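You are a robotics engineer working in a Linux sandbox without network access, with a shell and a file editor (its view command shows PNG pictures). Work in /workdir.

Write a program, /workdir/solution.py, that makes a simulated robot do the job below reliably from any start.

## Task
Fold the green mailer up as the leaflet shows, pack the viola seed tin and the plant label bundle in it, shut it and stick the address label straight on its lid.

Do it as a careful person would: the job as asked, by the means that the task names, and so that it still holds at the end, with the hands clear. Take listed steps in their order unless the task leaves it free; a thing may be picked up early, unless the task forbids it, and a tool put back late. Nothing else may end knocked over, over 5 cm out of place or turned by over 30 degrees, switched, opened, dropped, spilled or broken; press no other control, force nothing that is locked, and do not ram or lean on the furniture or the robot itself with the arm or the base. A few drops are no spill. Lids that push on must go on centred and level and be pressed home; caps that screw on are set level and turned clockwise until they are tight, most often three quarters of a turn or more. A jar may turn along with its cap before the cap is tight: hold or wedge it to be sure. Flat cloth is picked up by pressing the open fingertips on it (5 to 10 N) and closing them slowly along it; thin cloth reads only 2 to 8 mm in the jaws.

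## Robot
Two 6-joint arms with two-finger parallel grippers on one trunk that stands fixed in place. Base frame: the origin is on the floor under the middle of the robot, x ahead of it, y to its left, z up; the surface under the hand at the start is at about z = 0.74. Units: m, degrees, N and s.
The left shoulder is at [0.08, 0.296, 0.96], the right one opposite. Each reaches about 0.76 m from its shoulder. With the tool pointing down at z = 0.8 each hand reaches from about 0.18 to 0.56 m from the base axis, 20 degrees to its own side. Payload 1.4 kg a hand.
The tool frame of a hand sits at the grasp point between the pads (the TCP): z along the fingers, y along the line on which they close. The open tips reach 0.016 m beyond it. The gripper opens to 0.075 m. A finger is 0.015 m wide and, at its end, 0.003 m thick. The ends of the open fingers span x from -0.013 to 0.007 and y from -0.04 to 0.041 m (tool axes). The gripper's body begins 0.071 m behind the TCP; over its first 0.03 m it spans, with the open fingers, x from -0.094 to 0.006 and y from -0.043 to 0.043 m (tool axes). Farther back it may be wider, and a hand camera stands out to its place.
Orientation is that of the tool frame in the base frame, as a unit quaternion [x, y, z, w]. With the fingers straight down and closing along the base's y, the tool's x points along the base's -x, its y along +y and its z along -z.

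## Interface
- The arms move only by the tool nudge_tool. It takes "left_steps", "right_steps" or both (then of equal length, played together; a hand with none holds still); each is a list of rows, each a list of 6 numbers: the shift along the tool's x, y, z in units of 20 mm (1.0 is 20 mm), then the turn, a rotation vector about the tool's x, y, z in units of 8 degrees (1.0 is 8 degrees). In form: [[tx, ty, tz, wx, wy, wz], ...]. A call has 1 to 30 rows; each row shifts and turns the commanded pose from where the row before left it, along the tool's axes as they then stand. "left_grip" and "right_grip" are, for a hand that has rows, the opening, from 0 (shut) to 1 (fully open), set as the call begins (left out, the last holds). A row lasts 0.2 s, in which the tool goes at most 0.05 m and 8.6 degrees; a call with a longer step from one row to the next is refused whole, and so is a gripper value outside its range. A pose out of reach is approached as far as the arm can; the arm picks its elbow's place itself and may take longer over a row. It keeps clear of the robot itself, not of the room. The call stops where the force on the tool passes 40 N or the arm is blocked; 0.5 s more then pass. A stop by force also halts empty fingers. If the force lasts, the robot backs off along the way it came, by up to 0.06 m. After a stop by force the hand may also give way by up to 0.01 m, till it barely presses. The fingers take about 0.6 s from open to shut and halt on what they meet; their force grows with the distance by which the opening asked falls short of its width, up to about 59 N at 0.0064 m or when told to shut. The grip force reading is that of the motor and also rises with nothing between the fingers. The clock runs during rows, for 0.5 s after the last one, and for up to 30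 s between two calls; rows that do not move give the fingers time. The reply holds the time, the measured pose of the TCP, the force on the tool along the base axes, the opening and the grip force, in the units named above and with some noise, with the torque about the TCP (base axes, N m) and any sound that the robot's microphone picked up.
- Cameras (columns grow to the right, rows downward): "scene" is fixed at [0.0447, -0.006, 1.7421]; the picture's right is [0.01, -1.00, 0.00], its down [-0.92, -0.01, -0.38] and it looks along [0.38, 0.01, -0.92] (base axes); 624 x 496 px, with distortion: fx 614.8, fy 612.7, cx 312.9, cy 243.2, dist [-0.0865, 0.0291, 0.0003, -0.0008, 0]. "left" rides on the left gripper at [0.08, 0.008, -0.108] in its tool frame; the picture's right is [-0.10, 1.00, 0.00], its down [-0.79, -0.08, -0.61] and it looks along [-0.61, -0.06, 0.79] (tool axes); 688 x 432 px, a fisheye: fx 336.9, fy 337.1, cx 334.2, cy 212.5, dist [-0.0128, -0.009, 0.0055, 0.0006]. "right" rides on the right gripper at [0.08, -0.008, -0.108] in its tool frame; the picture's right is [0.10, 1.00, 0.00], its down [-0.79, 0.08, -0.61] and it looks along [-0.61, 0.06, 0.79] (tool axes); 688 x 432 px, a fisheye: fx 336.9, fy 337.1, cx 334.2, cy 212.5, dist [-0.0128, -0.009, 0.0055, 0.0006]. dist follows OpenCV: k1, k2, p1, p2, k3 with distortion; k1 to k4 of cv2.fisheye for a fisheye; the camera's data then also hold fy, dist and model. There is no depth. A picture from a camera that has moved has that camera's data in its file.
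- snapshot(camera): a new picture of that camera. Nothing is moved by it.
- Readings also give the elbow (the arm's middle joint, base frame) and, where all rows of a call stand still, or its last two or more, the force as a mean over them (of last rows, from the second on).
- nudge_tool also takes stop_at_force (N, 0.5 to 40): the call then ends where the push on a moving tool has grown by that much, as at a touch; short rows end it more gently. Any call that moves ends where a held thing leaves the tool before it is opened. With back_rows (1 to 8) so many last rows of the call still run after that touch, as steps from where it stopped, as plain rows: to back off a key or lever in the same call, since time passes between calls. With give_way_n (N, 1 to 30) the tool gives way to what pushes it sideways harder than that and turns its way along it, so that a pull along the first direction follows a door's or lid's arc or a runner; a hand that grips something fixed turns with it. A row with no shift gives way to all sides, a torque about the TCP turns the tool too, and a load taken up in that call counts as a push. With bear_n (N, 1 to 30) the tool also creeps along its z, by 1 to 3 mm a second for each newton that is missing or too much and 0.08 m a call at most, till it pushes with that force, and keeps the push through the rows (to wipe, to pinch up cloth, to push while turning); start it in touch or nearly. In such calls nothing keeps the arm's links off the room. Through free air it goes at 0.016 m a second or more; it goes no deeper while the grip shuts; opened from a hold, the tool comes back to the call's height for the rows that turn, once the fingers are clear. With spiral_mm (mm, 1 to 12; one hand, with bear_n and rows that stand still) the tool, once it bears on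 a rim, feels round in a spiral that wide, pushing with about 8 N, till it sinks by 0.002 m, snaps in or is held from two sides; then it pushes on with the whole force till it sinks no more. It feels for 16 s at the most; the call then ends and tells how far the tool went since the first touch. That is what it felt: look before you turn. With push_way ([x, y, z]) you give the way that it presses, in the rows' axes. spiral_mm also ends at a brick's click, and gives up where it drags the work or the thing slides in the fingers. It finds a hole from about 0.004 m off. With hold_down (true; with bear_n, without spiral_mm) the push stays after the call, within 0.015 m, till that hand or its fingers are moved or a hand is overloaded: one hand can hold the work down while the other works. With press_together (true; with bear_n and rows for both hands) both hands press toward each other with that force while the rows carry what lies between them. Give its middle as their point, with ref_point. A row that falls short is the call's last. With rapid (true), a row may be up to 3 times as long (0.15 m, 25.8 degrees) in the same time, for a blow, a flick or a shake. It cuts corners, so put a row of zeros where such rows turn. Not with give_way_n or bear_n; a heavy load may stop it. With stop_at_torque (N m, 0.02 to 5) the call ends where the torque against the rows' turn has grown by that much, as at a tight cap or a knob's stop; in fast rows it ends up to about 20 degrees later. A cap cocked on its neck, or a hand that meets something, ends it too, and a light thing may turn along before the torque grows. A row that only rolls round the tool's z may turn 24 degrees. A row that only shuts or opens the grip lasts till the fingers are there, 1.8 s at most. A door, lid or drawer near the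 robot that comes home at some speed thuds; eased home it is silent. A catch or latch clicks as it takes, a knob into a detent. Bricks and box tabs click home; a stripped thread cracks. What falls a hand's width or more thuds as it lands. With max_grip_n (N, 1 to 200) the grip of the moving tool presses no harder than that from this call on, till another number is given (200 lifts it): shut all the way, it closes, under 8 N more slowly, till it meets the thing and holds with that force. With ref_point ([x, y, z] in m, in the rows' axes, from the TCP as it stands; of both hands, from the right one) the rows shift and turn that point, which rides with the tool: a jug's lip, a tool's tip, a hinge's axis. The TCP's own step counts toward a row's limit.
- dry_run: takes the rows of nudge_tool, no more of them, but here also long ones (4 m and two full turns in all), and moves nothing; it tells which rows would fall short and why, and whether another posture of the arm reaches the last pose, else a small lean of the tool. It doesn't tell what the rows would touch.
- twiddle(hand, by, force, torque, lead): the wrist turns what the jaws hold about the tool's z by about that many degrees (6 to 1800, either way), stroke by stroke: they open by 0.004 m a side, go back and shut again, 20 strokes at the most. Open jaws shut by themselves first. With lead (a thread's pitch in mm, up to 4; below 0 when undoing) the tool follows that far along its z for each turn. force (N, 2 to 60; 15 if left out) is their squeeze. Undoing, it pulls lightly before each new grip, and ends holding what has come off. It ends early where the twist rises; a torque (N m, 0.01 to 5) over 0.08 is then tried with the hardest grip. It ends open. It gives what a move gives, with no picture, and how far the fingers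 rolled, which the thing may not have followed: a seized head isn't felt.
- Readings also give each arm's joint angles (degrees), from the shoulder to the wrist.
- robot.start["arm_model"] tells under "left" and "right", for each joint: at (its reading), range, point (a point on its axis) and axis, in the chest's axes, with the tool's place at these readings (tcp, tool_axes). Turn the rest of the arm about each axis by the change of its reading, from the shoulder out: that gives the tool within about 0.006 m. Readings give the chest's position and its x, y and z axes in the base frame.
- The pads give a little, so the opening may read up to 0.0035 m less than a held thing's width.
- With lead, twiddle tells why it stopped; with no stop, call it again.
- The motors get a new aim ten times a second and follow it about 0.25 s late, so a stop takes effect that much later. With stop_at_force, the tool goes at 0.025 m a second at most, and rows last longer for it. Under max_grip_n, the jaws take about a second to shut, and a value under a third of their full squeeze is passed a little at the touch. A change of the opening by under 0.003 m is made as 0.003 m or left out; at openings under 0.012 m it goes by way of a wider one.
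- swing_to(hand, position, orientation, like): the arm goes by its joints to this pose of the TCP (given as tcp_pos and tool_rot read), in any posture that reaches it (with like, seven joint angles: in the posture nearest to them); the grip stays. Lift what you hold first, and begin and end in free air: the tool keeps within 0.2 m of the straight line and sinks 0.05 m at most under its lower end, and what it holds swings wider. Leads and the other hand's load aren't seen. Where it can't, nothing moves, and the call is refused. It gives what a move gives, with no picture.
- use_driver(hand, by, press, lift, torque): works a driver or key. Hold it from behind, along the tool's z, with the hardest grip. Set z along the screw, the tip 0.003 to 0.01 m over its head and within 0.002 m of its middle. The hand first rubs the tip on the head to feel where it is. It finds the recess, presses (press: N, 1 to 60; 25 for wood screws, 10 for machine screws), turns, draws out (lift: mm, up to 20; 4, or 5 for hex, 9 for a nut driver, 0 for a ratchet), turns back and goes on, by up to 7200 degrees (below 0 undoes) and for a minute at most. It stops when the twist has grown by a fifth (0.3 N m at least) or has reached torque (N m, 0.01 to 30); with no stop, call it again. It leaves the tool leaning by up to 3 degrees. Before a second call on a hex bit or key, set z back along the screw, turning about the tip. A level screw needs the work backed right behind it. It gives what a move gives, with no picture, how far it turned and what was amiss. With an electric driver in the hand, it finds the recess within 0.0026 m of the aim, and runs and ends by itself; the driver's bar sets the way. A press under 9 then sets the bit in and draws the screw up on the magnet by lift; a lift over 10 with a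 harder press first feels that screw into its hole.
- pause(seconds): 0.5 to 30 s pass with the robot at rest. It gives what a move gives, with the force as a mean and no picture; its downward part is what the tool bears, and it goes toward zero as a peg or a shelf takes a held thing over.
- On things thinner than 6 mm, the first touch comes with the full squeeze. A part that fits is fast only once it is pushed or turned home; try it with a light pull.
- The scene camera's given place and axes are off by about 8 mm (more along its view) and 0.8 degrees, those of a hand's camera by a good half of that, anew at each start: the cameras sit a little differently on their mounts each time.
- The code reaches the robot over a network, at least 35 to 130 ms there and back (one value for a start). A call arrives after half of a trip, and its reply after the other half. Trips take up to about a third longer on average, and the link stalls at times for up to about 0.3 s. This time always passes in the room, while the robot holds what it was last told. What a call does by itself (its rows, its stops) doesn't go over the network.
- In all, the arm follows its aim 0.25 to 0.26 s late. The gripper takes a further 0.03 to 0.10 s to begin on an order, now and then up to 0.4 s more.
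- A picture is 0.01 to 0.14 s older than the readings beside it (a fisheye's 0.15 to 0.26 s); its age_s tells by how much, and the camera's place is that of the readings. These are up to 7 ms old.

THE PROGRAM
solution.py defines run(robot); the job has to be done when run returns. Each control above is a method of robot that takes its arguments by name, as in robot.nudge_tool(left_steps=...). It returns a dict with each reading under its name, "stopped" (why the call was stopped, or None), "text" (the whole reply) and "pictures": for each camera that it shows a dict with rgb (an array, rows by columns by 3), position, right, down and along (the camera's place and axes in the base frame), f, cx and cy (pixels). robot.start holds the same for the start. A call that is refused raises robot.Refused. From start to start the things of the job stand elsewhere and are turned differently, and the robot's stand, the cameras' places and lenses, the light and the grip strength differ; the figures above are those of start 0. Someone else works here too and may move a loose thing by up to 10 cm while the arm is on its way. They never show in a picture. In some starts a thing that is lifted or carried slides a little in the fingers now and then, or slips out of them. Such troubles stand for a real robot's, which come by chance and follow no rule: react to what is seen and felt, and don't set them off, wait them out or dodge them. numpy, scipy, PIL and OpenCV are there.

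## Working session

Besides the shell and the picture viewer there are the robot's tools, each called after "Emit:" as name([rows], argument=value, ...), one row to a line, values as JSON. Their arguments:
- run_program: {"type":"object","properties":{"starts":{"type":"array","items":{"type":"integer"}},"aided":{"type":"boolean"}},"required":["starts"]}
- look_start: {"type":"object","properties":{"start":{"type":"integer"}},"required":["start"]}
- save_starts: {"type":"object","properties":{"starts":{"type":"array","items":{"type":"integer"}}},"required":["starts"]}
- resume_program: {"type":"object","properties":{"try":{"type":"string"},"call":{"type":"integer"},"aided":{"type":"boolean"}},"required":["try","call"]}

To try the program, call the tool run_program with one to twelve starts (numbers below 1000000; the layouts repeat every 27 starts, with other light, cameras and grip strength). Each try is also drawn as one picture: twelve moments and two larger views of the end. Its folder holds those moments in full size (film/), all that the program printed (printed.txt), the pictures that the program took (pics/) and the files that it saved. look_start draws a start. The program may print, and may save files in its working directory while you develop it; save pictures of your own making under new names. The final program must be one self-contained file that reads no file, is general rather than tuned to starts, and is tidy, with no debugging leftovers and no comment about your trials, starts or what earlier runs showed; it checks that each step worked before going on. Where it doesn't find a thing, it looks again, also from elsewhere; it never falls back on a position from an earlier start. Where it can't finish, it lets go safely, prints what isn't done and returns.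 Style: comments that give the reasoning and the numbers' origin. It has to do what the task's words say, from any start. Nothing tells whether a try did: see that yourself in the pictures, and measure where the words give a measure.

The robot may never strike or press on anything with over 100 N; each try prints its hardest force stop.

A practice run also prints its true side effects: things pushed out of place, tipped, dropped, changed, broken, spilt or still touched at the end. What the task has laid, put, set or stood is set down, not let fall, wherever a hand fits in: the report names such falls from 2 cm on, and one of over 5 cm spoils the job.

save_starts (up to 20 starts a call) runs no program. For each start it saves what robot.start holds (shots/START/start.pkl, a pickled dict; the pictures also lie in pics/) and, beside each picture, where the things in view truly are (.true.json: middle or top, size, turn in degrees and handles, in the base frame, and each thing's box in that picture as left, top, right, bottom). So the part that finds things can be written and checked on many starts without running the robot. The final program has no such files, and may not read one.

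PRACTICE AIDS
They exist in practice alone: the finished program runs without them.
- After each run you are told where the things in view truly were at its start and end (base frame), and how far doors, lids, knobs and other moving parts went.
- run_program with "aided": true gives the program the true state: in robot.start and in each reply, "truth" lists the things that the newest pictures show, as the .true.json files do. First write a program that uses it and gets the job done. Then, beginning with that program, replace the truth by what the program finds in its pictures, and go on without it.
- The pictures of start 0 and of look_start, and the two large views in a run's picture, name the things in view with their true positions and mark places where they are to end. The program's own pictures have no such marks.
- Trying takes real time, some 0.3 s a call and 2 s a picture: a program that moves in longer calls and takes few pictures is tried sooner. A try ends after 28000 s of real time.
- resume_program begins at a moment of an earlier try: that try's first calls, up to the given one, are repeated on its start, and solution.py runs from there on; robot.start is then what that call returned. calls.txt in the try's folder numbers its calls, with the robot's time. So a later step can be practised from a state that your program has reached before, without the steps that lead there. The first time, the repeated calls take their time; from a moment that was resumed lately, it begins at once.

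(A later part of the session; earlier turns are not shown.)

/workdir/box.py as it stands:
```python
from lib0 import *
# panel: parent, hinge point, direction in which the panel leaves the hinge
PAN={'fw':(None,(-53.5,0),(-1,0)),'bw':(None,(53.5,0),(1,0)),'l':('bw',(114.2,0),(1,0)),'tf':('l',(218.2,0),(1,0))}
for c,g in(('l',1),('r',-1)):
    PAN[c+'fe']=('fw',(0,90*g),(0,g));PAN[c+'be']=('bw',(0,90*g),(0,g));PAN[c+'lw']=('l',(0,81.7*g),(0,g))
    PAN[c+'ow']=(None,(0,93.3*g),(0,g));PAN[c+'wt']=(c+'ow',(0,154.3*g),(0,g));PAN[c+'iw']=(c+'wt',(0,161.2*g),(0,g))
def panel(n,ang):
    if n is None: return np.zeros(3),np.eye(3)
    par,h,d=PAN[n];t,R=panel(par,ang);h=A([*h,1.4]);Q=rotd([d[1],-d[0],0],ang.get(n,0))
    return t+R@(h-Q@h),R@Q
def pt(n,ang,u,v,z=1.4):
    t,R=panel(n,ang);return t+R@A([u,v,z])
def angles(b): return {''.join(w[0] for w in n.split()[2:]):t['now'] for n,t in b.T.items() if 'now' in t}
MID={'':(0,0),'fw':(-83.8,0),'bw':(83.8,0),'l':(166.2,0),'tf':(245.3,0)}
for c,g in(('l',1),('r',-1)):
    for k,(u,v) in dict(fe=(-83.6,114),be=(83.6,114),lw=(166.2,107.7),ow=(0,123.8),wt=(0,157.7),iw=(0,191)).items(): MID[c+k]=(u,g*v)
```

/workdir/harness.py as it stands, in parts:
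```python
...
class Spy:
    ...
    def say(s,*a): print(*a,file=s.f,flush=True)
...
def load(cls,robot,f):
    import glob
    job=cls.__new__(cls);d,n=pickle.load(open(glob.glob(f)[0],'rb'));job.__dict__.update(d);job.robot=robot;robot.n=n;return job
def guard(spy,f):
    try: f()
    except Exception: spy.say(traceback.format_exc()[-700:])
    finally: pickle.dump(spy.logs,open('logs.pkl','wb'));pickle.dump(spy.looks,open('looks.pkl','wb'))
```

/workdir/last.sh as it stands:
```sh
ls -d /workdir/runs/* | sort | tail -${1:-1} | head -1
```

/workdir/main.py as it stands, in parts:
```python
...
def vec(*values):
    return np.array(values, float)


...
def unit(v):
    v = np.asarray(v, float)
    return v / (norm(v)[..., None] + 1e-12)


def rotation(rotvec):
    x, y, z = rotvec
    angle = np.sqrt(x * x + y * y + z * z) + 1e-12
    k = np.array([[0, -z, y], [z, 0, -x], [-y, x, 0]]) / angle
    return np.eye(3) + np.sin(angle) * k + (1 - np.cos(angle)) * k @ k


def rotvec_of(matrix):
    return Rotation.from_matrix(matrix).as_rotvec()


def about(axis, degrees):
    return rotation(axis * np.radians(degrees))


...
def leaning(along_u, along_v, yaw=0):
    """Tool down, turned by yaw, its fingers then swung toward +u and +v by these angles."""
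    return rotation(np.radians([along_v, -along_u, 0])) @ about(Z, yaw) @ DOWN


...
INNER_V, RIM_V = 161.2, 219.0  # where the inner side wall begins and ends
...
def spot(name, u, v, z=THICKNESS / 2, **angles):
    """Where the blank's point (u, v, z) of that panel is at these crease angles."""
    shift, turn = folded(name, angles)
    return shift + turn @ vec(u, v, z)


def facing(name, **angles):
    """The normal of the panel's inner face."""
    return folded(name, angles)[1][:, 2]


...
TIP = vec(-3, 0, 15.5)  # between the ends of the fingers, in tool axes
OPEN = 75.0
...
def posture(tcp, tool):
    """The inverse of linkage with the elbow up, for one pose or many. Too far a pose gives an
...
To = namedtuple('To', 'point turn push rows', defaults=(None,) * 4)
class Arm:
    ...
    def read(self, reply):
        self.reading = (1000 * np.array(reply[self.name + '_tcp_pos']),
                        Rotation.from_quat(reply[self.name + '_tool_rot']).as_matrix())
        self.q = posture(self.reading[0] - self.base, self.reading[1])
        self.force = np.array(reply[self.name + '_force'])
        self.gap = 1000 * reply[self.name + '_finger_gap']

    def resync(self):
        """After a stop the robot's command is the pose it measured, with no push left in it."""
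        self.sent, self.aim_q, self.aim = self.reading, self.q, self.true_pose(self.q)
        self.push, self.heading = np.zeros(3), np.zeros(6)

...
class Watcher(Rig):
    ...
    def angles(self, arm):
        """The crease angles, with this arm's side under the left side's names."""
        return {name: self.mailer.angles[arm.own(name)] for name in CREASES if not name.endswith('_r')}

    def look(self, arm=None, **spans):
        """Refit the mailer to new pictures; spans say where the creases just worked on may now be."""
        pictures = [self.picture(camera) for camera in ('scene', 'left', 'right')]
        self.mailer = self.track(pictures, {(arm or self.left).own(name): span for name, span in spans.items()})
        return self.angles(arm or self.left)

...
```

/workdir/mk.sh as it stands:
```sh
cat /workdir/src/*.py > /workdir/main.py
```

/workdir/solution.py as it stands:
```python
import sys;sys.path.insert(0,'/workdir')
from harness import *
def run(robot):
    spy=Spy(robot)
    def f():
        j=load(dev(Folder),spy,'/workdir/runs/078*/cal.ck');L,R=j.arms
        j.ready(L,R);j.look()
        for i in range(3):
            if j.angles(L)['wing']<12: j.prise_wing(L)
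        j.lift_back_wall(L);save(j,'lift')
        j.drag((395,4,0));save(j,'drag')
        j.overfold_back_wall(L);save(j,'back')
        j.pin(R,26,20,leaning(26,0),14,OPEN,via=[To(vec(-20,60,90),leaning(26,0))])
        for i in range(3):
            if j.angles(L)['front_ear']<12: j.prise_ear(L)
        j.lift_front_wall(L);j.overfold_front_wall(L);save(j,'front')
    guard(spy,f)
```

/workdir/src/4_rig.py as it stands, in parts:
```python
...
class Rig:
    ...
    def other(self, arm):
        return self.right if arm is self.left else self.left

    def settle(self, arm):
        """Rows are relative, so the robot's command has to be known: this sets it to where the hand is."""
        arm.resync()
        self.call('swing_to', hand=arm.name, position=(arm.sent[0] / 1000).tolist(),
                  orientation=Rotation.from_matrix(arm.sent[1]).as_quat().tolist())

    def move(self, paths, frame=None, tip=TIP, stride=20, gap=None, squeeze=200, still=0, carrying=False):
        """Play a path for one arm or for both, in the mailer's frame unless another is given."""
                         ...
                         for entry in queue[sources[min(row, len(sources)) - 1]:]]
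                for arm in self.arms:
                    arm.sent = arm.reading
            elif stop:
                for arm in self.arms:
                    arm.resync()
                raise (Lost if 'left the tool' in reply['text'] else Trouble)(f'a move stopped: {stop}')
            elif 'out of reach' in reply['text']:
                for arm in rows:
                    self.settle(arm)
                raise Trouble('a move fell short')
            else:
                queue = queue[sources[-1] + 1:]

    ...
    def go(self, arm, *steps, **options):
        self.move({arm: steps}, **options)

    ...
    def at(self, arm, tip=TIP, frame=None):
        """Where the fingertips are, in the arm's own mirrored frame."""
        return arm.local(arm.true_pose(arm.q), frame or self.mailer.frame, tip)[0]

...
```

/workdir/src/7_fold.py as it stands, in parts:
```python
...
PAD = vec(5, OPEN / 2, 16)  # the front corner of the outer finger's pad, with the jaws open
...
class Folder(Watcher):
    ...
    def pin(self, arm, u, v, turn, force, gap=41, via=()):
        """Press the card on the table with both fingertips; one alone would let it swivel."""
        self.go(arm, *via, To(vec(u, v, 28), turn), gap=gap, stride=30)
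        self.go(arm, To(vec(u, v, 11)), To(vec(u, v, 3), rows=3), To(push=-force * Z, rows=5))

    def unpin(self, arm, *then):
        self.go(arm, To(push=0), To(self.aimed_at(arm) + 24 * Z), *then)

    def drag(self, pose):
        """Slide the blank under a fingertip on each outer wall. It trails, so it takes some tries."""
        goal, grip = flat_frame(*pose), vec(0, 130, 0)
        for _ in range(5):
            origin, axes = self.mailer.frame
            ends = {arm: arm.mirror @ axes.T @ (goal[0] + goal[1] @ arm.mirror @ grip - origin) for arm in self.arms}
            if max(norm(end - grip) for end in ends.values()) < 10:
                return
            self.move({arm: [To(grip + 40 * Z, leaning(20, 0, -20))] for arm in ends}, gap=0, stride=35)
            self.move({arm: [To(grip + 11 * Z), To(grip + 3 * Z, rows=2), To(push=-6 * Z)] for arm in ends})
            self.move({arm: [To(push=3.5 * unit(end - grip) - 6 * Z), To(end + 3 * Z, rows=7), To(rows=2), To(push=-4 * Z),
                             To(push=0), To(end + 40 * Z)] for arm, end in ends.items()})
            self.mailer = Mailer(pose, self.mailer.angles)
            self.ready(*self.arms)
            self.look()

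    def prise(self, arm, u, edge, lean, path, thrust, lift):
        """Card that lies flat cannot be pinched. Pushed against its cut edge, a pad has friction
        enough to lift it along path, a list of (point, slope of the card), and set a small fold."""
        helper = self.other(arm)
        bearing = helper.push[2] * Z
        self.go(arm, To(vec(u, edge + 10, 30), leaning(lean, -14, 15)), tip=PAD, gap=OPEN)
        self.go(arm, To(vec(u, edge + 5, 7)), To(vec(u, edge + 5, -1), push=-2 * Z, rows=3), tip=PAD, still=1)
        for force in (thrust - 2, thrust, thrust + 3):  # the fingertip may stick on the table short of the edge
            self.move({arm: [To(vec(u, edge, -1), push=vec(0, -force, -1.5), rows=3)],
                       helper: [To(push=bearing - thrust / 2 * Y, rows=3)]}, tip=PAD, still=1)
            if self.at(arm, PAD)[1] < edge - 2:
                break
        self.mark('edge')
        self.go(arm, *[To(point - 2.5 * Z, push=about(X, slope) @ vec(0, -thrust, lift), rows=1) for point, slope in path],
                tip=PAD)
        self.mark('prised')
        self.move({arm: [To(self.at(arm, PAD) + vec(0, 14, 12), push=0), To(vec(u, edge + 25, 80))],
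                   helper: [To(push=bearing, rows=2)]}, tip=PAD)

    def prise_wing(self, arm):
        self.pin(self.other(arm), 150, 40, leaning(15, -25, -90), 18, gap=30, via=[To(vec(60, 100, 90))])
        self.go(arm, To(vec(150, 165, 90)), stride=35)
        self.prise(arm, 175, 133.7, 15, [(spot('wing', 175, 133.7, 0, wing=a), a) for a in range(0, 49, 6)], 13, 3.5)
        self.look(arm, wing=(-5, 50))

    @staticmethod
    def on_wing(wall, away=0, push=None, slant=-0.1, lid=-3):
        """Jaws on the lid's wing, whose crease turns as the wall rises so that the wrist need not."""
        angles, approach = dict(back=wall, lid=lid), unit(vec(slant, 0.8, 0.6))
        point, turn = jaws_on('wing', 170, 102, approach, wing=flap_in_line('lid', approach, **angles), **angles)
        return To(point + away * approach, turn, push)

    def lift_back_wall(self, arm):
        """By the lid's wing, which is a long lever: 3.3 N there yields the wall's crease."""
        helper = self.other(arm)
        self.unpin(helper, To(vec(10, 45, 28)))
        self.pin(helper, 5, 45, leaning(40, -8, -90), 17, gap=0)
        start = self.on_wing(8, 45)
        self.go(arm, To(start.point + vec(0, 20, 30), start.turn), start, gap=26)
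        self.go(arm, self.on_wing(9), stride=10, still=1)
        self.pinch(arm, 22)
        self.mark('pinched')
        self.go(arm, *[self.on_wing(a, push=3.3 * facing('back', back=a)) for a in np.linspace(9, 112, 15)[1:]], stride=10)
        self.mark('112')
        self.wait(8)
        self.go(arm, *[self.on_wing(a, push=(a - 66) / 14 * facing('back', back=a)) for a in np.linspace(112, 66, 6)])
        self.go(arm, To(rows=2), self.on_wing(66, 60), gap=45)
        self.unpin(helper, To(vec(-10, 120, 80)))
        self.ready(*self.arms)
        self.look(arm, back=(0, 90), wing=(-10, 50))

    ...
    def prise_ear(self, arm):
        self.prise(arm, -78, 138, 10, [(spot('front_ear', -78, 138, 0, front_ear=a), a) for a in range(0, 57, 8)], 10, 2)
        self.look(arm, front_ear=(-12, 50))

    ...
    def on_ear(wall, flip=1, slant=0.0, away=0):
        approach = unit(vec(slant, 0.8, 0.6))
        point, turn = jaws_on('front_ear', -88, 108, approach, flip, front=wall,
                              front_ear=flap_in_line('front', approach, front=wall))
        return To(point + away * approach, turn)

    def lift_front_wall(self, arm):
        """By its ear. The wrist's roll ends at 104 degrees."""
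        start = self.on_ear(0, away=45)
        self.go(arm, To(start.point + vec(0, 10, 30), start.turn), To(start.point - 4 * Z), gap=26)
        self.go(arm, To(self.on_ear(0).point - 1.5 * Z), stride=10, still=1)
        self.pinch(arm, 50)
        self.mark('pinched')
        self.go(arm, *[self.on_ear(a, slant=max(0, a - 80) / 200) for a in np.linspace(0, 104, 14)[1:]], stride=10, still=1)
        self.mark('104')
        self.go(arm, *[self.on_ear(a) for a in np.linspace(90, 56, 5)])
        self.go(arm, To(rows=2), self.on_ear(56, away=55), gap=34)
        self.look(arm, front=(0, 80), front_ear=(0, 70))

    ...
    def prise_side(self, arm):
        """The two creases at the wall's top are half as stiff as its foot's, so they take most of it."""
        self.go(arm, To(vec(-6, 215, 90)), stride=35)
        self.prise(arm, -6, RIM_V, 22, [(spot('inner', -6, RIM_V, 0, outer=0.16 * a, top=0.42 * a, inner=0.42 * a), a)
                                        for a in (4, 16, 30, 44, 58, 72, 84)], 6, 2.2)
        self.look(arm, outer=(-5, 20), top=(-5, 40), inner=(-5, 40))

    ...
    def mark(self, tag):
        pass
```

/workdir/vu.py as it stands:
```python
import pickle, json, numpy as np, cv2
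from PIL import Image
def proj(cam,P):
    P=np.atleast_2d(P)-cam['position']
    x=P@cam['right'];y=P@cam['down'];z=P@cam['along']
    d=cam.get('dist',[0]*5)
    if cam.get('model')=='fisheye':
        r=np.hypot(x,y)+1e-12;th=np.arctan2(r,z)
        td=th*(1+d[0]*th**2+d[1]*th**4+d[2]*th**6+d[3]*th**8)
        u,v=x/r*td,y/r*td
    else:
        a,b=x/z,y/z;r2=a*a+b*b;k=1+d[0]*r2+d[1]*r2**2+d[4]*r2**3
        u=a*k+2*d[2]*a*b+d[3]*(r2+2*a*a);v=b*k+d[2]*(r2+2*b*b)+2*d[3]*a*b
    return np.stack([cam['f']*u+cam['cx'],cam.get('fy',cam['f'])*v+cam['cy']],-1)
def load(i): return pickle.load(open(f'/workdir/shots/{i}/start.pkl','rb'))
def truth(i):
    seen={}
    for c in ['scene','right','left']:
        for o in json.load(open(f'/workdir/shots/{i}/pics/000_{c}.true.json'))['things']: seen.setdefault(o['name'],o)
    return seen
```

```bash
cd /workdir && cat $(sh last.sh)/log.txt
```

```text
57 LOOK [360.9  26.1  10.2] 
64   edge  | d [-0.  0.] -0.0 L[187  91  17][ -4 -10   5]g75.1 R[142  38  -1][-8 -2 -4]g29.9
66   prised llw=36 | d [0. 0.] -0.0 L[186  80  46][-4 -5 -4]g75.1 R[142  38  -1][-8 -2 -4]g30.3
70 LOOK [360.9  26.2  10.2] llw=13
77   pinched llw=13 | d [ 1. -0.] 0.0 L[171  97  31][ 3 -1  2]g0.0 R[ 1 49 -3][-4  4 -6]g0.0
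79   112 llw=13 | d [1. 0.] 0.2 L[ -7 103 100][-22   1 -11]g0.0 R[ 1 49 -3][-4  4 -6]g0.0
87 LOOK [362.   26.7  10.3] llw=13
== checkpoint lift call 87 clock 143.5
94 LOOK [386.8   9.2   4.5] l=-3 llw=13
101 LOOK [390.5   7.1   3. ] l=-3 llw=13
108 LOOK [391.1   6.8   2.6] l=-3 llw=13
115 LOOK [392.    6.8   2.3] l=-3 llw=13
== checkpoint drag call 115 clock 181.3
121   pinched  | d [ 5. -1.] -2.2 L[179 118   9][ 10  20 -10]g0.0 R[  8 144   0][-2  4 -3]g0.0
123   118  | d [ 5. -1.] -2.0 L[ -9 114  84][-16  13 -24]g0.0 R[  8 144   0][-2  4 -3]g0.0
125   150  | d [ 5. -1.] -2.0 L[-51 107  56][-11   8 -16]g0.0 R[  8 144   0][-2  4 -3]g0.0
127   166  | d [ 5. -1.] -2.0 L[-66 106  29][-11   8 -15]g0.0 R[  8 144   0][-2  4 -3]g0.0
135 LOOK [397.2   6.6   0.2] llw=3
== checkpoint back call 135 clock 238.8
141   edge  | d [-0.  0.] 0.0 L[-63 100  13][-1 -6  2]g75.1 R[24 16  2][-2 -4 -1]g74.8
  ! 142 left hand out of reach, approached as far as the arm can: row 1 (row 1: the arm would meet the other arm; short by 0.008 m and 2.0
  ! refused 143 swing_to it found no way there; nothing moved
steps}, **options)
    ~~~~~~~~~^^^^^^^^^^^^^^^^^^^^^^^^^
  File "/workdir/main.py", line 632, in move
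    self.settle(arm)
    ~~~~~~~~~~~^^^^^
  File "/workdir/main.py", line 600, in settle
    self.call('swing_to', hand=arm.name, position=(arm.sent[0] / 1000).tolist(),
    ~~~~~~~~~^^^^^^^^^^^^^^^^^^^^^^^^^^^^^^^^^^^^^^^^^^^^^^^^^^^^^^^^^^^^^^^^^^^
              orientation=Rotation.from_matrix(arm.sent[1]).as_quat().tolist())
              ^^^^^^^^^^^^^^^^^^^^^^^^^^^^^^^^^^^^^^^^^^^^^^^^^^^^^^^^^^^^^^^^^
  File "/workdir/main.py", line 587, in call
    raise Trouble(f'{control} was refused: {refusal}') from refusal
main.Trouble: swing_to was refused: it found no way there; nothing moved
```

```bash
cd /workdir && python - <<'EOF'
p='/workdir/src/7_fold.py';s=open(p).read()
a=s.index('    def prise(self');b=s.index('    @staticmethod\n    def on_wing')
s=s[:a]+'''    def prise(self, arm, panel, u, edge, lean, shares, farthest, thrust, lift):
        """Card that lies flat cannot be pinched. Pushed against its cut edge, a pad has friction
        enough to lift it and set a first fold. shares say how the creases split that fold."""
        helper = self.other(arm)
        bearing = helper.push[2] * Z
        self.go(arm, To(vec(u, edge + 10, 30), leaning(lean, -14, 15)), tip=PAD, gap=OPEN)
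        self.go(arm, To(vec(u, edge + 5, 7)), To(vec(u, edge + 5, -1), push=-2 * Z, rows=3), tip=PAD, still=1)
        for force in (thrust - 2, thrust, thrust + 3):  # the fingertip may stick on the table short of the edge
            self.move({arm: [To(vec(u, edge, -1), push=vec(0, -force, -1.5), rows=3)],
                       helper: [To(push=bearing - thrust / 2 * Y, rows=3)]}, tip=PAD, still=1)
            if self.at(arm, PAD)[1] < edge - 2:
                break
        self.mark('edge')
        # From 30 degrees on friction matters less and less, and the thrust fades.
        slopes = np.arange(0, farthest + 1, 7)
        thrusts = thrust * np.interp(slopes, (35, 80), (1, 0.3))
        self.move({arm: [To(spot(panel, u, edge, 0, **{name: share * a for name, share in shares.items()}) - 3 * Z,
                            push=about(X, a) @ vec(0, -t, lift), rows=1) for a, t in zip(slopes, thrusts)],
                   helper: [To(push=bearing - t * np.cos(np.radians(a)) / 2 * Y, rows=1) for a, t in zip(slopes, thrusts)]},
                  tip=PAD)
        self.mark('prised')
        self.move({arm: [To(self.at(arm, PAD) + vec(0, 20, 12), push=0), To(vec(u, edge + 25, 85))],
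                   helper: [To(push=bearing, rows=2)]}, tip=PAD)

    def grip_flap(self, arm, grip, edge, squeeze, gap=24):
        """Bring the lower finger in under the edge of a prised flap, then pinch it."""
        lower = TIP - gap / 2 * np.sign(grip.turn[2, 1]) * Y
        under = vec(edge[0], edge[1] + 3, max(edge[2] - 12, 7))
        end = grip.point + grip.turn @ (lower - TIP)
        self.go(arm, To(under + vec(0, 22, 45), grip.turn), To(under + vec(0, 10, 5)), tip=lower, gap=gap)
        self.go(arm, To(under), To(np.r_[end[:2], max(end[2], 6)]), tip=lower, stride=8, still=1)
        self.mark('under')
        self.go(arm, grip._replace(rows=3), gap=0, squeeze=squeeze, still=2)
        self.mark('pinched')

    def prise_wing(self, arm):
        self.pin(self.other(arm), 150, 40, leaning(15, -25, -90), 18, gap=30, via=[To(vec(60, 100, 90))])
        self.go(arm, To(vec(150, 165, 90)), stride=35)
        self.prise(arm, 'wing', 178, 133.7, 15, dict(wing=1), 77, 13, 4)
        self.look(arm, wing=(-5, 50))

'''+s[b:]
a=s.index("        start = self.on_wing(8, 45)");b=s.index("        self.mark('112')")
s=s[:a]+'''        self.grip_flap(arm, self.on_wing(0, lid=0), spot('wing', 175, 133.7, 0, wing=self.angles(arm)['wing']), 22)
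        self.go(arm, *[self.on_wing(a, push=min(3.3, a / 4) * facing('back', back=a)) for a in np.linspace(0, 112, 16)[1:]],
                stride=10)
'''+s[b:]
a=s.index("        self.prise(arm, -78");b=s.index("        self.look(arm, front_ear=(-12")
s=s[:a]+"        self.prise(arm, 'front_ear', -78, 138, 10, dict(front_ear=1), 77, 10, 2.5)\n"+s[b:]
a=s.index("        start = self.on_ear(0, away=45)");b=s.index("        self.go(arm, *[self.on_ear(a, slant=max")
s=s[:a]+"        self.grip_flap(arm, self.on_ear(0), spot('front_ear', -85, 138, 0, front_ear=self.angles(arm)['front_ear']), 50)\n"+s[b:]
a=s.index("        self.prise(arm, -6");b=s.index("        self.look(arm, outer=(-5, 20)")
s=s[:a]+"        self.prise(arm, 'inner', -6, RIM_V, 22, dict(outer=0.16, top=0.42, inner=0.42), 84, 8, 2.2)\n"+s[b:]
s=s.replace("for end in ends.values()) < 10","for end in ends.values()) < 14").replace("To(end + 3 * Z, rows=7), To(rows=2), To(push=-4 * Z),","To(end + 7 * unit(end - grip) + 3 * Z, rows=7),\n                             To(rows=2), To(end + 3 * Z, push=-4 * Z),")
open(p,'w').write(s)
p='/workdir/src/4_rig.py';s=open(p).read()
s=s.replace('''                for arm in rows:
                    self.settle(arm)
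''','''                for arm in rows:
                    arm.resync()  # a guess, good enough to get clear and settle
''')
open(p,'w').write(s)
EOF
sh mk.sh; sed -i 's/j.pin(R,26,20,/j.pin(R,20,40,/' solution.py
```

```text
(no output)
```

Emit:
resume_program(try="078_start18", call=53, aided=true)

```text
start 18: the program ran to its end; ended at 106 s after 19 calls; force stops 1, the hardest at 42 N; side effects: sp box back is still touched; picture: runs/082_start18/film.png
truly, at the start (base frame, m): green mailer middle [0.361, 0.026, 0.741], turned -80.0 degrees; viola seed tin middle [0.336, 0.333, 0.748], turned -84.0 degrees; green mailer inside top [0.365, 0.027, 0.743], turned -80.0 degrees; plant label bundle middle [0.573, 0.271, 0.748], turned 88.0 degrees; address label middle [0.583, -0.3, 0.815], turned -84.0 degrees; green mailer left inner wall middle [0.327, 0.214, 0.741], turned to 0.0 degrees (shut 90.0, open 0.0); green mailer left wall top middle [0.333, 0.182, 0.741], turned to 0.0 degrees (shut 90.0, open 0.0); green mailer left outer wall middle [0.339, 0.148, 0.741], turned to -0.0 degrees (shut 90.0, open 0.0); green mailer left front ear middle [0.259, 0.123, 0.741], turned to -0.0 degrees (shut 90.0, open 0.0); green mailer left back ear middle [0.422, 0.152, 0.741], turned to 0.0 degrees (shut 90.0, open 0.0); green mailer right front ear middle [0.3, -0.1, 0.741], turned to -0.0 degrees (shut 90.0, open 0.0); green mailer front wall middle [0.278, 0.011, 0.741], turned to 0.0 degrees (shut 90.0, open 0.0); green mailer right outer wall middle [0.383, -0.096, 0.741], turned to -0.0 degrees (shut 90.0, open 0.0); green mailer right wall top middle [0.389, -0.129, 0.741], turned to 0.0 degrees (shut 90.0, open 0.0);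 green mailer right inner wall middle [0.395, -0.162, 0.741], turned to 0.0 degrees (shut 90.0, open 0.0); green mailer left lid wing middle [0.506, 0.158, 0.741], turned to 0.0 degrees (shut 90.0, open 0.0)
truly, at the end (base frame, m): green mailer middle [0.305, -0.007, 0.742], turned -88.0 degrees; viola seed tin middle [0.336, 0.333, 0.748], turned -84.0 degrees; green mailer inside top [0.309, -0.007, 0.743], turned -88.0 degrees; plant label bundle middle [0.573, 0.271, 0.748], turned 88.0 degrees; address label middle [0.583, -0.3, 0.815], turned -84.0 degrees; green mailer right back ear middle [0.391, -0.118, 0.742], turned to 1.2 degrees (shut 90.0, open 0.0); green mailer right lid wing middle [0.475, -0.107, 0.742], turned to 1.1 degrees (shut 90.0, open 0.0); green mailer back wall middle [0.389, -0.005, 0.742], turned to -0.0 degrees (shut 90.0, open 0.0); green mailer right outer wall middle [0.309, -0.131, 0.742], turned to 0.0 degrees (shut 90.0, open 0.0); green mailer right wall top middle [0.31, -0.165, 0.742], turned to 0.0 degrees (shut 90.0, open 0.0); green mailer lid middle [0.471, -0.002, 0.742], turned to 0.2 degrees (shut 90.0, open 0.0); green mailer right inner wall middle [0.311, -0.198, 0.742], turned to 0.1 degrees (shut 90.0, open 0.0); green mailer left lid wing middle [0.468, 0.102, 0.742], turned to 0.4 degrees (shut 90.0, open 0.0); green mailer right front ear middle [0.226, -0.123, 0.742], turned to 0.1 degrees (shut 90.0, open 0.0); green mailer tuck flap middle [0.55, 0.0, 0.742], turned to 0.2 degrees (shut 90.0, open 0.0); green mailer left back ear middle [0.384, 0.109, 0.742], turned to 0.1 degrees (shut 90.0, open 0.0)
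truly, parts that move: green mailer left inner wall turns from 90 (shut) to 0 (open) degrees: 0 at the start, 0 to 0 on the way, -0 at the end; green mailer left wall top turns from 90 (shut) to 0 (open) degrees: 0 at the start, 0 to 0 on the way, -0 at the end; green mailer left outer wall turns from 90 (shut) to 0 (open) degrees: -0 at the start, -0 to -0 on the way, -0 at the end; green mailer left front ear turns from 90 (shut) to 0 (open) degrees: -0 at the start, -0 to -0 on the way, -0 at the end; green mailer left back ear turns from 90 (shut) to 0 (open) degrees: 0 at the start, 0 to 0.1 on the way, 0.1 at the end; green mailer right front ear turns from 90 (shut) to 0 (open) degrees: -0 at the start, -0 to 0.1 on the way, 0.1 at the end; green mailer front wall turns from 90 (shut) to 0 (open) degrees: 0 at the start, 0 to 0 on the way, 0 at the end; green mailer right outer wall turns from 90 (shut) to 0 (open) degrees: -0 at the start, -0 to 0.1 on the way, 0 at the end
```

```bash
cd /workdir && cat $(sh last.sh)/log.txt
```

```text
57 LOOK [360.9  26.1  10.2] 
64   edge  | d [-0.  0.] 0.0 L[179  35  35][-14 -67  23]g75.1 R[141  39   0][-9 -1 -3]g30.3
66   prised  | d [-0.  0.] 0.0 L[180  36  56][-14 -27  -6]g75.1 R[140  44  -4][-10   4  -7]g30.3
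70 LOOK [360.8  26.1  10.3] 
  ! 72 stopped in row 2 (right hand): the force on the tool passed its limit at 42 N (the readings are from after the stop); the commande
^^^^^^^^^^^^^^^^^^^^^^^
  File "/workdir/main.py", line 874, in pin
    self.go(arm, To(vec(u, v, 11)), To(vec(u, v, 3), rows=3), To(push=-force * Z, rows=5))
    ~~~~~~~^^^^^^^^^^^^^^^^^^^^^^^^^^^^^^^^^^^^^^^^^^^^^^^^^^^^^^^^^^^^^^^^^^^^^^^^^^^^^^^
  File "/workdir/main.py", line 656, in go
    self.move({arm: steps}, **options)
    ~~~~~~~~~^^^^^^^^^^^^^^^^^^^^^^^^^
  File "/workdir/main.py", line 629, in move
    raise (Lost if 'left the tool' in reply['text'] else Trouble)(f'a move stopped: {stop}')
main.Trouble: a move stopped: stopped in row 2 (right hand): the force on the tool passed its limit at 42 N (the readings are from after the stop); the commanded pose is now the measured one
```

```bash
cd /workdir && python - <<'EOF'
p='/workdir/src/7_fold.py';s=open(p).read()
a=s.index("        self.go(arm, To(vec(u, edge + 10, 30)");b=s.index("        # From 30 degrees on")
s=s[:a]+'''        self.go(arm, To(vec(u, edge + 10, 30), leaning(lean, -14, 15)), tip=PAD, gap=OPEN)
        self.go(arm, To(vec(u, edge + 4, 7)), To(vec(u, edge + 4, -1), push=-2 * Z, rows=3), tip=PAD, still=1)
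        # The fingertip may stick on the table short of the edge; too hard a push makes it jump over.
        for force in (3, 5, 7, 9):
            self.go(arm, To(vec(u, edge - 3, -1), push=vec(0, -force, -2.5), rows=3), tip=PAD, still=1)
            if self.at(arm, PAD)[1] < edge - 1 - 0.45 * force:  # the arm bends 0.45 mm a newton unread
                break
        self.mark(f'edge{force}')
        self.move({arm: [To(push=vec(0, -thrust, -2), rows=3)], helper: [To(push=bearing - thrust / 2 * Y, rows=3)]}, tip=PAD)
        self.mark('thrust')
'''+s[b:]
s=s.replace('''        self.go(arm, *via, To(vec(u, v, 28), turn), gap=gap, stride=30)''','''        if arm.push.any():
            self.unpin(arm)
        self.go(arm, *via, To(vec(u, v, 28), turn), gap=gap, stride=30)''')
s=s.replace("        self.unpin(helper, To(vec(10, 45, 28)))\n","")
open(p,'w').write(s)
EOF
sh mk.sh
```

```text
(no output)
```

Emit:
resume_program(try="078_start18", call=53, aided=true)

```text
start 18: the program ran to its end; ended at 139 s after 33 calls; force stops 0; side effects: sp box is still touched; picture: runs/083_start18/film.png
truly, at the start (base frame, m): green mailer middle [0.361, 0.026, 0.741], turned -80.0 degrees; viola seed tin middle [0.336, 0.333, 0.748], turned -84.0 degrees; green mailer inside top [0.365, 0.027, 0.743], turned -80.0 degrees; plant label bundle middle [0.573, 0.271, 0.748], turned 88.0 degrees; address label middle [0.583, -0.3, 0.815], turned -84.0 degrees; green mailer left inner wall middle [0.327, 0.214, 0.741], turned to 0.0 degrees (shut 90.0, open 0.0); green mailer left wall top middle [0.333, 0.182, 0.741], turned to 0.0 degrees (shut 90.0, open 0.0); green mailer left outer wall middle [0.339, 0.148, 0.741], turned to -0.0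 degrees (shut 90.0, open 0.0); green mailer left front ear middle [0.259, 0.123, 0.741], turned to -0.0 degrees (shut 90.0, open 0.0); green mailer left back ear middle [0.422, 0.152, 0.741], turned to 0.0 degrees (shut 90.0, open 0.0); green mailer right front ear middle [0.3, -0.1, 0.741], turned to -0.0 degrees (shut 90.0, open 0.0); green mailer front wall middle [0.278, 0.011, 0.741], turned to 0.0 degrees (shut 90.0, open 0.0); green mailer right outer wall middle [0.383, -0.096, 0.741], turned to -0.0 degrees (shut 90.0, open 0.0); green mailer right wall top middle [0.389, -0.129, 0.741], turned to 0.0 degrees (shut 90.0, open 0.0); green mailer right inner wall middle [0.395, -0.162, 0.741], turned to 0.0 degrees (shut 90.0, open 0.0); green mailer left lid wing middle [0.506, 0.158, 0.741], turned to 0.0 degrees (shut 90.0, open 0.0)
truly, at the end (base frame, m): green mailer middle [0.358, 0.027, 0.741], turned -77.0 degrees; viola seed tin middle [0.336, 0.333, 0.748], turned -84.0 degrees; green mailer inside top [0.361, 0.028, 0.743], turned -77.0 degrees; plant label bundle middle [0.573, 0.271, 0.748], turned 88.0 degrees; address label middle [0.583, -0.3, 0.815], turned -84.0 degrees; green mailer left lid wing middle [0.438, 0.152, 0.841], turned to 14.8 degrees (shut 90.0, open 0.0); green mailer right outer wall middle [0.386, -0.094, 0.742], turned to 0.8 degrees (shut 90.0, open 0.0); green mailer left back ear middle [0.398, 0.153, 0.766], turned to 0.1 degrees (shut 90.0, open 0.0); green mailer back wall middle [0.425, 0.042, 0.768], turned to 58.6 degrees (shut 90.0, open 0.0); green mailer front wall middle [0.276, 0.008, 0.742], turned to 0.0 degrees (shut 90.0, open 0.0); green mailer right back ear middle [0.45, -0.068, 0.766], turned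 to 0.2 degrees (shut 90.0, open 0.0); green mailer right front ear middle [0.303, -0.103, 0.742], turned to 0.8 degrees (shut 90.0, open 0.0); green mailer right wall top middle [0.394, -0.127, 0.742], turned to -0.0 degrees (shut 90.0, open 0.0); green mailer lid middle [0.466, 0.052, 0.838], turned to 0.9 degrees (shut 90.0, open 0.0); green mailer left outer wall middle [0.329, 0.147, 0.742], turned to 0.0 degrees (shut 90.0, open 0.0); green mailer right inner wall middle [0.401, -0.159, 0.743], turned to -0.0 degrees (shut 90.0, open 0.0)
truly, parts that move: green mailer left inner wall turns from 90 (shut) to 0 (open) degrees: 0 at the start, 0 to 0 on the way, -0 at the end; green mailer left wall top turns from 90 (shut) to 0 (open) degrees: 0 at the start, 0 to 0 on the way, -0 at the end; green mailer left outer wall turns from 90 (shut) to 0 (open) degrees: -0 at the start, -0 to -0 on the way, 0 at the end; green mailer left front ear turns from 90 (shut) to 0 (open) degrees: -0 at the start, -0 to -0 on the way, -0 at the end; green mailer left back ear turns from 90 (shut) to 0 (open) degrees: 0 at the start, 0 to 0.1 on the way, 0.1 at the end; green mailer right front ear turns from 90 (shut) to 0 (open) degrees: -0 at the start, -0 to 0.8 on the way, 0.8 at the end; green mailer front wall turns from 90 (shut) to 0 (open) degrees: 0 at the start, 0 to 0 on the way, 0 at the end; green mailer right outer wall turns from 90 (shut) to 0 (open) degrees: -0 at the start, -0 to 0.8 on the way, 0.8 at the end
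```

```bash
cd /workdir && cat $(sh last.sh)/log.txt
```

```text
57 LOOK [360.9  26.1  10.2] 
65   edge5  | d [-0.  0.] 0.0 L[189  93  15][-4 -5  3]g75.1 R[145  42  -1][-5  2 -4]g30.3
67   thrust  | d [-0.  0.] 0.0 L[189  89  16][-5 -9  4]g75.1 R[143  38   0][-7 -2 -3]g30.3
69   prised llw=81 | d [-0.  0.] 0.1 L[188  51  67][ -5 -12   5]g75.1 R[143  43  -4][-7  3 -7]g30.3
73 LOOK [360.8  26.2  10.3] llw=39
79   under llw=39 | d [ 1. -0.] -0.0 L[170  98  16][0 0 0]g24.1 R[ 2 48 -3][-3  3 -6]g0.0
81   pinched llw=36 | d [ 1. -0.] -0.1 L[169  94  15][-1 -4  2]g2.0 R[ 2 48 -3][-3  3 -6]g0.0
83   112 bw=108 llw=-8 | d [-3.  1.] 2.4 L[ 13 105 104][-2  4 -7]g2.4 R[ 1 48 -3][-4  3 -6]g0.0
  ! 86 left hand out of reach, approached as far as the arm can: row 1 (row 1: the arm can't take that pose from this posture; short by 0
Traceback (most recent call last):
  File "/workdir/harness.py", line 79, in guard
    try: f()
         ~^^
  File "solution.py", line 10, in f
    j.lift_back_wall(L);save(j,'lift')
    ~~~~~~~~~~~~~~~~^^^
  File "/workdir/main.py", line 958, in lift_back_wall
    self.go(arm, To(rows=2), self.on_wing(66, 60), gap=45)
    ~~~~~~~^^^^^^^^^^^^^^^^^^^^^^^^^^^^^^^^^^^^^^^^^^^^^^^
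  File "/workdir/main.py", line 656, in go
    self.move({arm: steps}, **options)
    ~~~~~~~~~^^^^^^^^^^^^^^^^^^^^^^^^^
  File "/workdir/main.py", line 633, in move
    raise Trouble('a move fell short')
main.Trouble: a move fell short
```

```bash
cd /workdir && python - <<'EOF'
from harness import *
L=pickle.load(open('runs/083_start18/logs.pkl','rb'))
for l in L:
    if l[3]>=78 and l[0]=='nudge_tool': print(l[3],l[2]['left_joint angles'],[x for x in l[2]['text'].split('\n') if 'reach' in x])
print(np.array(L[-1][1]['left_steps']).round(2))
import vu;print(vu.load(18)['arm_model']['left']['range'])
EOF
```

```text
78 [-0.3, 56.4, 0.0, 90.5, 13.4, 41.3, 24.2] []
80 [-0.2, 56.8, 0.0, 90.9, 11.7, 40.2, 25.1] []
82 [13.2, 2.6, 0.0, 145.2, 0.0, 48.7, -67.1] []
85 [4.9, 24.2, 0.0, 116.3, 16.2, 45.5, -22.5] []
86 [5.0, 24.1, 0.0, 116.3, 16.3, 45.6, -22.6] ["left hand out of reach, approached as far as the arm can: row 1 (row 1: the arm can't take that pose from this posture; short by 0.0 m and 3.0 degrees)"]
[[-0.  -0.  -0.  -0.   0.   0. ]
 [ 0.   0.   0.   0.  -0.   0. ]
 [-0.4 -0.1 -1.3 -0.1 -0.1  0.2]
 [ 0.   0.  -1.   0.   0.  -0. ]
 [ 0.   0.  -1.   0.  -0.  -0. ]]
[[-148.0, 173.0], [-88.0, 118.0], [0.0, 0.0], [2.0, 175.0], [-88.0, 88.0], [2.0, 178.0], [-118.0, 118.0]]
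```

```bash
cd /workdir && python - <<'EOF'
from harness import *
L=pickle.load(open('runs/083_start18/logs.pkl','rb'))
D=pickle.load(open('runs/078_start18/cal.ck','rb'))[0];A=D['left'];p,R=A.sent
for l in L:
    if l[0]=='nudge_tool' and 'left_steps' in l[1]:
        for r in l[1]['left_steps']:
            r=np.array(r);p=p+R@r[:3]*20;R=R@rotation(np.radians(8*r[3:]))
        rp=1000*np.array(l[2]['left_tcp_pos']);rR=Rotation.from_quat(l[2]['left_tool_rot']).as_matrix()
        if l[3]>70: print(l[3],len(l[1]['left_steps']),'cmd q',np.degrees(posture(p-A.base,R)),'read q',np.degrees(posture(rp-A.base,rR)),rp-p,np.degrees(rotvec_of(R.T@rR)),{k:v for k,v in l[1].items() if 'steps' not in k})
print(L[-1][2]['text'][-500:]);print(L[-3][2]['text'][-300:])
EOF
tail -5 runs/083_start18/calls.txt | cut -c1-200
```

```text
77 10 cmd q [  4.1  54.9  89.4  20.9 -49.4 -19. ] read q [  4.1  53.8  89.5  21.  -49.5 -18.7] [ 2.3 -0.   7.7] [ 0.3 -0.5  0.9] {'left_grip': 0.32, 'max_grip_n': 200}
78 7 cmd q [  0.1  57.1  91.4  12.  -48.2 -25. ] read q [  0.3  56.4  90.4  13.4 -48.7 -24.1] [4.1 1.  8.8] [ 0.6 -0.1  0.9] {}
80 5 cmd q [  0.1  57.4  91.2  11.7 -48.2 -25. ] read q [  0.2  56.8  91.   11.6 -49.9 -25. ] [ 3.1 -2.3  9.6] [1.8 0.  0.7] {'left_grip': 0.0, 'max_grip_n': 22}
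82 30 cmd q [-13.9   1.8 146.4   2.  -43.3  66.6] read q [-13.2   2.6 145.2  -0.1 -41.2  67. ] [18.2  5.4  3. ] [-3.1  1.4  1.6] {}
85 11 cmd q [ -4.8  24.9 114.9  14.8 -46.9  22.2] read q [ -4.9  24.1 116.3  16.3 -44.5  22.5] [-10.2   5.3  -6.9] [-1.5  2.3 -1.1] {}
86 5 cmd q [  2.6  17.4 112.5  30.9 -49.7  33.3] read q [ -5.1  24.1 116.4  16.2 -44.3  22.5] [  2.2 -41.6 -53.6] [-1.2  3.3 -2.9] {'left_grip': 0.6}
 3.0 degrees)
right_tcp_pos: [0.3564, -0.0208, 0.7501]
right_tool_rot: [0.706, -0.614, 0.152, -0.318]
right_force: [-1.9, -0.3, 20.1]
right_wrist_torque: [-0.1, -0.1, -0.03]
right_finger_gap: 0.0
right_grip_force: 44.5
right_joint angles: [56.1, 37.6, 0.0, 130.3, -24.3, 110.8, -48.8]
right_elbow: [0.1609, -0.1499, 1.1691]
left joints allow a turn about the tool's z of: [90.0, -150.0]
chest position: [-0.0002, -0.0001, 0.9601]
chest axes: [[1.0, 0.0, 0.0003], [0.0, 1.0, 0.0], [-0.0003, 0.0, 1.0]]
ht_wrist_torque: [-0.13, -0.14, 0.0]
right_finger_gap: 0.0
right_grip_force: 44.5
right_joint angles: [56.1, 37.5, 0.0, 130.3, -24.3, 110.7, -48.9]
right_elbow: [0.1609, -0.1499, 1.1691]
chest position: [-0.0001, -0.0001, 0.9601]
chest axes: [[1.0, 0.0, 0.0003], [0.0, 1.0, 0.0], [-0.0003, 0.0, 1.0]]
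82 125.7 s nudge_tool
83 125.8 s snapshot
84 134.4 s pause
85 137.2 s nudge_tool
86 138.9 s nudge_tool
```

```bash
cd /workdir && python - <<'EOF'
from harness import *
import glob
L=pickle.load(open('runs/083_start18/logs.pkl','rb'))
print(L[-1][2]['text'][:520]);print(np.array(L[-1][1]['left_steps'])[:2]);print(np.array(L[-2][1]['left_steps']).round(2))
seen=set()
for f in sorted(glob.glob('runs/*/log.txt')):
    for l in open(f):
        if "can't take" in l or 'posture' in l: print(f,l[:200])
EOF
grep -l "can't take" runs/*/printed.txt | head
```

```text
clock: 138.9
left_tcp_pos: [0.4229, 0.1632, 0.8461]
left_tool_rot: [0.29, 0.863, -0.337, 0.241]
left_force: [-0.8, 0.1, -0.8]
left_wrist_torque: [-0.02, -0.01, 0.01]
left_finger_gap: 0.0445
left_grip_force: 0.0
left_joint angles: [5.0, 24.1, 0.0, 116.3, 16.3, 45.6, -22.6]
left_elbow: [0.187, 0.2889, 1.2009]
left hand out of reach, approached as far as the arm can: row 1 (row 1: the arm can't take that pose from this posture; short by 0.0 m and 3.0 degrees)
right_tcp_pos: [0.3564, -0.0208, 0.7501]
right_tool_rot: [0
[[-0. -0. -0. -0.  0.  0.]
 [ 0.  0.  0.  0. -0.  0.]]
[[-0.   0.  -0.  -0.   0.   0. ]
 [-0.   0.5 -0.   0.1 -0.1 -0.9]
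 [-0.1  0.5 -0.1 -0.1 -0.  -0.7]
 [-0.1  0.5 -0.  -0.1 -0.  -0.7]
 [-0.2  0.5 -0.  -0.  -0.  -0.7]
 [-0.1  0.5  0.  -0.  -0.  -0.7]
 [-0.2  0.5  0.  -0.  -0.  -0.7]
 [-0.1  0.5  0.1 -0.  -0.  -0.6]
 [-0.2  0.5  0.1 -0.  -0.  -0.6]
 [-0.1  0.5  0.1 -0.  -0.  -0.6]
 [-0.2  0.5  0.1 -0.  -0.  -0.6]]
runs/018_start18/log.txt   ! 47 left hand out of reach, approached as far as the arm can: row 1 (row 1: the arm can't take that pose from this posture; short by 0.0 m and 3.0 degrees)

runs/083_start18/log.txt   ! 86 left hand out of reach, approached as far as the arm can: row 1 (row 1: the arm can't take that pose from this posture; short by 0
```

```bash
cd /workdir && python - <<'EOF'
from harness import *
L=pickle.load(open('runs/018_start18/logs.pkl','rb'))
for i,l in enumerate(L):
    if "can't take" in l[2]['text']:
        for m in L[i-2:i+3]:
            print(m[0],{k:(np.round(v,2)[:2].tolist() if 'steps' in k else v) for k,v in m[1].items()},m[2].get('left_joint angles'),m[2].get('clock'))
EOF
cat > solution.py <<'EOF'
import sys;sys.path.insert(0,'/workdir')
from harness import *
def run(robot):
    spy=Spy(robot)
    def f():
        def t(tag,rows,**k):
            r=spy.nudge_tool(left_steps=rows,**k);spy.say(tag,r['left_tcp_pos'],r['left_joint angles'],r['clock'])
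        z=[0]*6
        t('zero',[z,z])
        t('zero grip',[z,z],left_grip=0.6)
        t('tiny',[[0,0,1e-3,0,0,0]]*2)
        t('back',[[0,0,-1,0,0,0]]*3)
        t('far',[[0,0,-2,0,0,0]]*2+[[0,0,0,0,0,2.9]]*6+[[0,0,-1,0,0,0]])
        t('zero',[z,z])
        t('undo',[[0,0,1,0,0,0]]+[[0,0,0,0,0,-2.9]]*2)
    guard(spy,f)
EOF
```

```text
pause {'seconds': 15} [6.5, 26.6, 0.0, 167.6, -86.9, 43.9, -21.3] 91.5
nudge_tool {'left_steps': [[0.0, -0.0, -0.0, 0.0, -0.0, -0.0], [-0.49, 0.79, 0.23, 0.02, -0.0, -0.46]]} [3.5, 20.3, 0.0, 137.9, -27.2, 47.8, -0.3] 94.3
nudge_tool {'left_grip': 0.6, 'left_steps': [[0.0, 0.0, 0.0, 0.0, 0.0, 0.0], [0.0, 0.0, 0.0, 0.0, 0.0, 0.0]]} [3.4, 20.3, 0.0, 137.9, -27.0, 47.9, -0.3] 95.7
swing_to {'hand': 'left', 'position': [0.4306, 0.1663, 0.839], 'orientation': [0.17600475219246461, 0.8450228159240492, -0.33700909936852613, 0.3760101524111745]} [3.4, 20.3, 0.0, 137.9, -27.0, 47.9, -0.3] 96.5
snapshot {'camera': 'scene'} None None
```

Emit:
resume_program(try="083_start18", call=85, aided=true)

```text
start 18: the program ran to its end; ended at 146 s after 7 calls; force stops 0; side effects: sp box is still touched; picture: runs/084_start18/film.png
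truly, at the start (base frame, m): green mailer middle [0.361, 0.026, 0.741], turned -80.0 degrees; viola seed tin middle [0.336, 0.333, 0.748], turned -84.0 degrees; green mailer inside top [0.365, 0.027, 0.743], turned -80.0 degrees; plant label bundle middle [0.573, 0.271, 0.748], turned 88.0 degrees; address label middle [0.583, -0.3, 0.815], turned -84.0 degrees; green mailer left inner wall middle [0.327, 0.214, 0.741], turned to 0.0 degrees (shut 90.0, open 0.0); green mailer left wall top middle [0.333, 0.182, 0.741], turned to 0.0 degrees (shut 90.0, open 0.0); green mailer left outer wall middle [0.339, 0.148, 0.741], turned to -0.0 degrees (shut 90.0, open 0.0); green mailer left front ear middle [0.259, 0.123, 0.741], turned to -0.0 degrees (shut 90.0, open 0.0); green mailer left back ear middle [0.422, 0.152, 0.741], turned to 0.0 degrees (shut 90.0, open 0.0); green mailer right front ear middle [0.3, -0.1, 0.741], turned to -0.0 degrees (shut 90.0, open 0.0); green mailer front wall middle [0.278, 0.011, 0.741], turned to 0.0 degrees (shut 90.0, open 0.0); green mailer right outer wall middle [0.383, -0.096, 0.741], turned to -0.0 degrees (shut 90.0, open 0.0); green mailer right wall top middle [0.389, -0.129, 0.741], turned to 0.0 degrees (shut 90.0, open 0.0); green mailer right inner wall middle [0.395, -0.162, 0.741], turned to 0.0 degrees (shut 90.0, open 0.0); green mailer left lid wing middle [0.506, 0.158, 0.741], turned to 0.0 degrees (shut 90.0, open 0.0)
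truly, at the end (base frame, m): green mailer middle [0.358, 0.027, 0.741], turned -77.0 degrees; viola seed tin middle [0.336, 0.333, 0.748], turned -84.0 degrees; green mailer inside top [0.362, 0.028, 0.743], turned -77.0 degrees; plant label bundle middle [0.573, 0.271, 0.748], turned 88.0 degrees; address label middle [0.583, -0.3, 0.815], turned -84.0 degrees; green mailer right outer wall middle [0.386, -0.094, 0.742], turned to 0.8 degrees (shut 90.0, open 0.0); green mailer back wall middle [0.425, 0.043, 0.768], turned to 58.6 degrees (shut 90.0, open 0.0); green mailer front wall middle [0.276, 0.008, 0.742], turned to 0.0 degrees (shut 90.0, open 0.0); green mailer right back ear middle [0.45, -0.068, 0.766], turned to 0.2 degrees (shut 90.0, open 0.0); green mailer right front ear middle [0.303, -0.103, 0.742], turned to 0.8 degrees (shut 90.0, open 0.0); green mailer right wall top middle [0.394, -0.127, 0.742], turned to -0.0 degrees (shut 90.0, open 0.0); green mailer left lid wing middle [0.438, 0.152, 0.841], turned to 14.8 degrees (shut 90.0, open 0.0); green mailer right inner wall middle [0.401, -0.159, 0.743], turned to -0.0 degrees (shut 90.0, open 0.0); green mailer lid middle [0.466, 0.052, 0.838], turned to 0.9 degrees (shut 90.0, open 0.0); green mailer right lid wing middle [0.49, -0.049, 0.839], turned to 0.5 degrees (shut 90.0, open 0.0); green mailer left outer wall middle [0.329, 0.147, 0.742], turned to 0.0 degrees (shut 90.0, open 0.0)
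truly, parts that move: green mailer left inner wall turns from 90 (shut) to 0 (open) degrees: 0 at the start, 0 to 0 on the way, -0 at the end; green mailer left wall top turns from 90 (shut) to 0 (open) degrees: 0 at the start, 0 to 0 on the way, -0 at the end; green mailer left outer wall turns from 90 (shut) to 0 (open) degrees: -0 at the start, -0 to -0 on the way, 0 at the end; green mailer left front ear turns from 90 (shut) to 0 (open) degrees: -0 at the start, -0 to -0 on the way, -0 at the end; green mailer left back ear turns from 90 (shut) to 0 (open) degrees: 0 at the start, 0 to 0.1 on the way, 0.1 at the end; green mailer right front ear turns from 90 (shut) to 0 (open) degrees: -0 at the start, -0 to 0.8 on the way, 0.8 at the end; green mailer front wall turns from 90 (shut) to 0 (open) degrees: 0 at the start, 0 to 0 on the way, 0 at the end; green mailer right outer wall turns from 90 (shut) to 0 (open) degrees: -0 at the start, -0 to 0.8 on the way, 0.8 at the end
```

```bash
cd /workdir && cat $(sh last.sh)/log.txt
```

```text
zero [0.4235, 0.1632, 0.8463] [5.0, 24.1, 0.0, 116.3, 16.2, 45.5, -22.5] 138.2
  ! 2 left hand out of reach, approached as far as the arm can: row 1 (row 1: the arm can't take that pose from this posture; short by 0
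zero grip [0.4229, 0.163, 0.8464] [5.1, 24.1, 0.0, 116.3, 16.3, 45.6, -22.6] 139.8
tiny [0.4229, 0.163, 0.8464] [5.1, 24.1, 0.0, 116.3, 16.3, 45.6, -22.6] 140.8
back [0.4165, 0.2007, 0.8835] [-0.7, 19.8, 0.0, 111.5, 32.1, 44.1, -30.3] 142.2
  ! 5 left hand out of reach, approached as far as the arm can: row 6 (row 6: joint 6 at its end (1 is at the shoulder); short by 0.001 
far [0.4023, 0.2598, 0.9419] [-9.8, 4.3, 0.0, 116.1, 51.9, 41.9, -117.4] 144.0
zero [0.4022, 0.2597, 0.942] [-9.8, 4.2, 0.0, 116.1, 51.9, 41.9, -117.4] 145.0
undo [0.4051, 0.2433, 0.9325] [-6.7, 10.1, 0.0, 110.6, 47.2, 41.9, -67.0] 146.2
```

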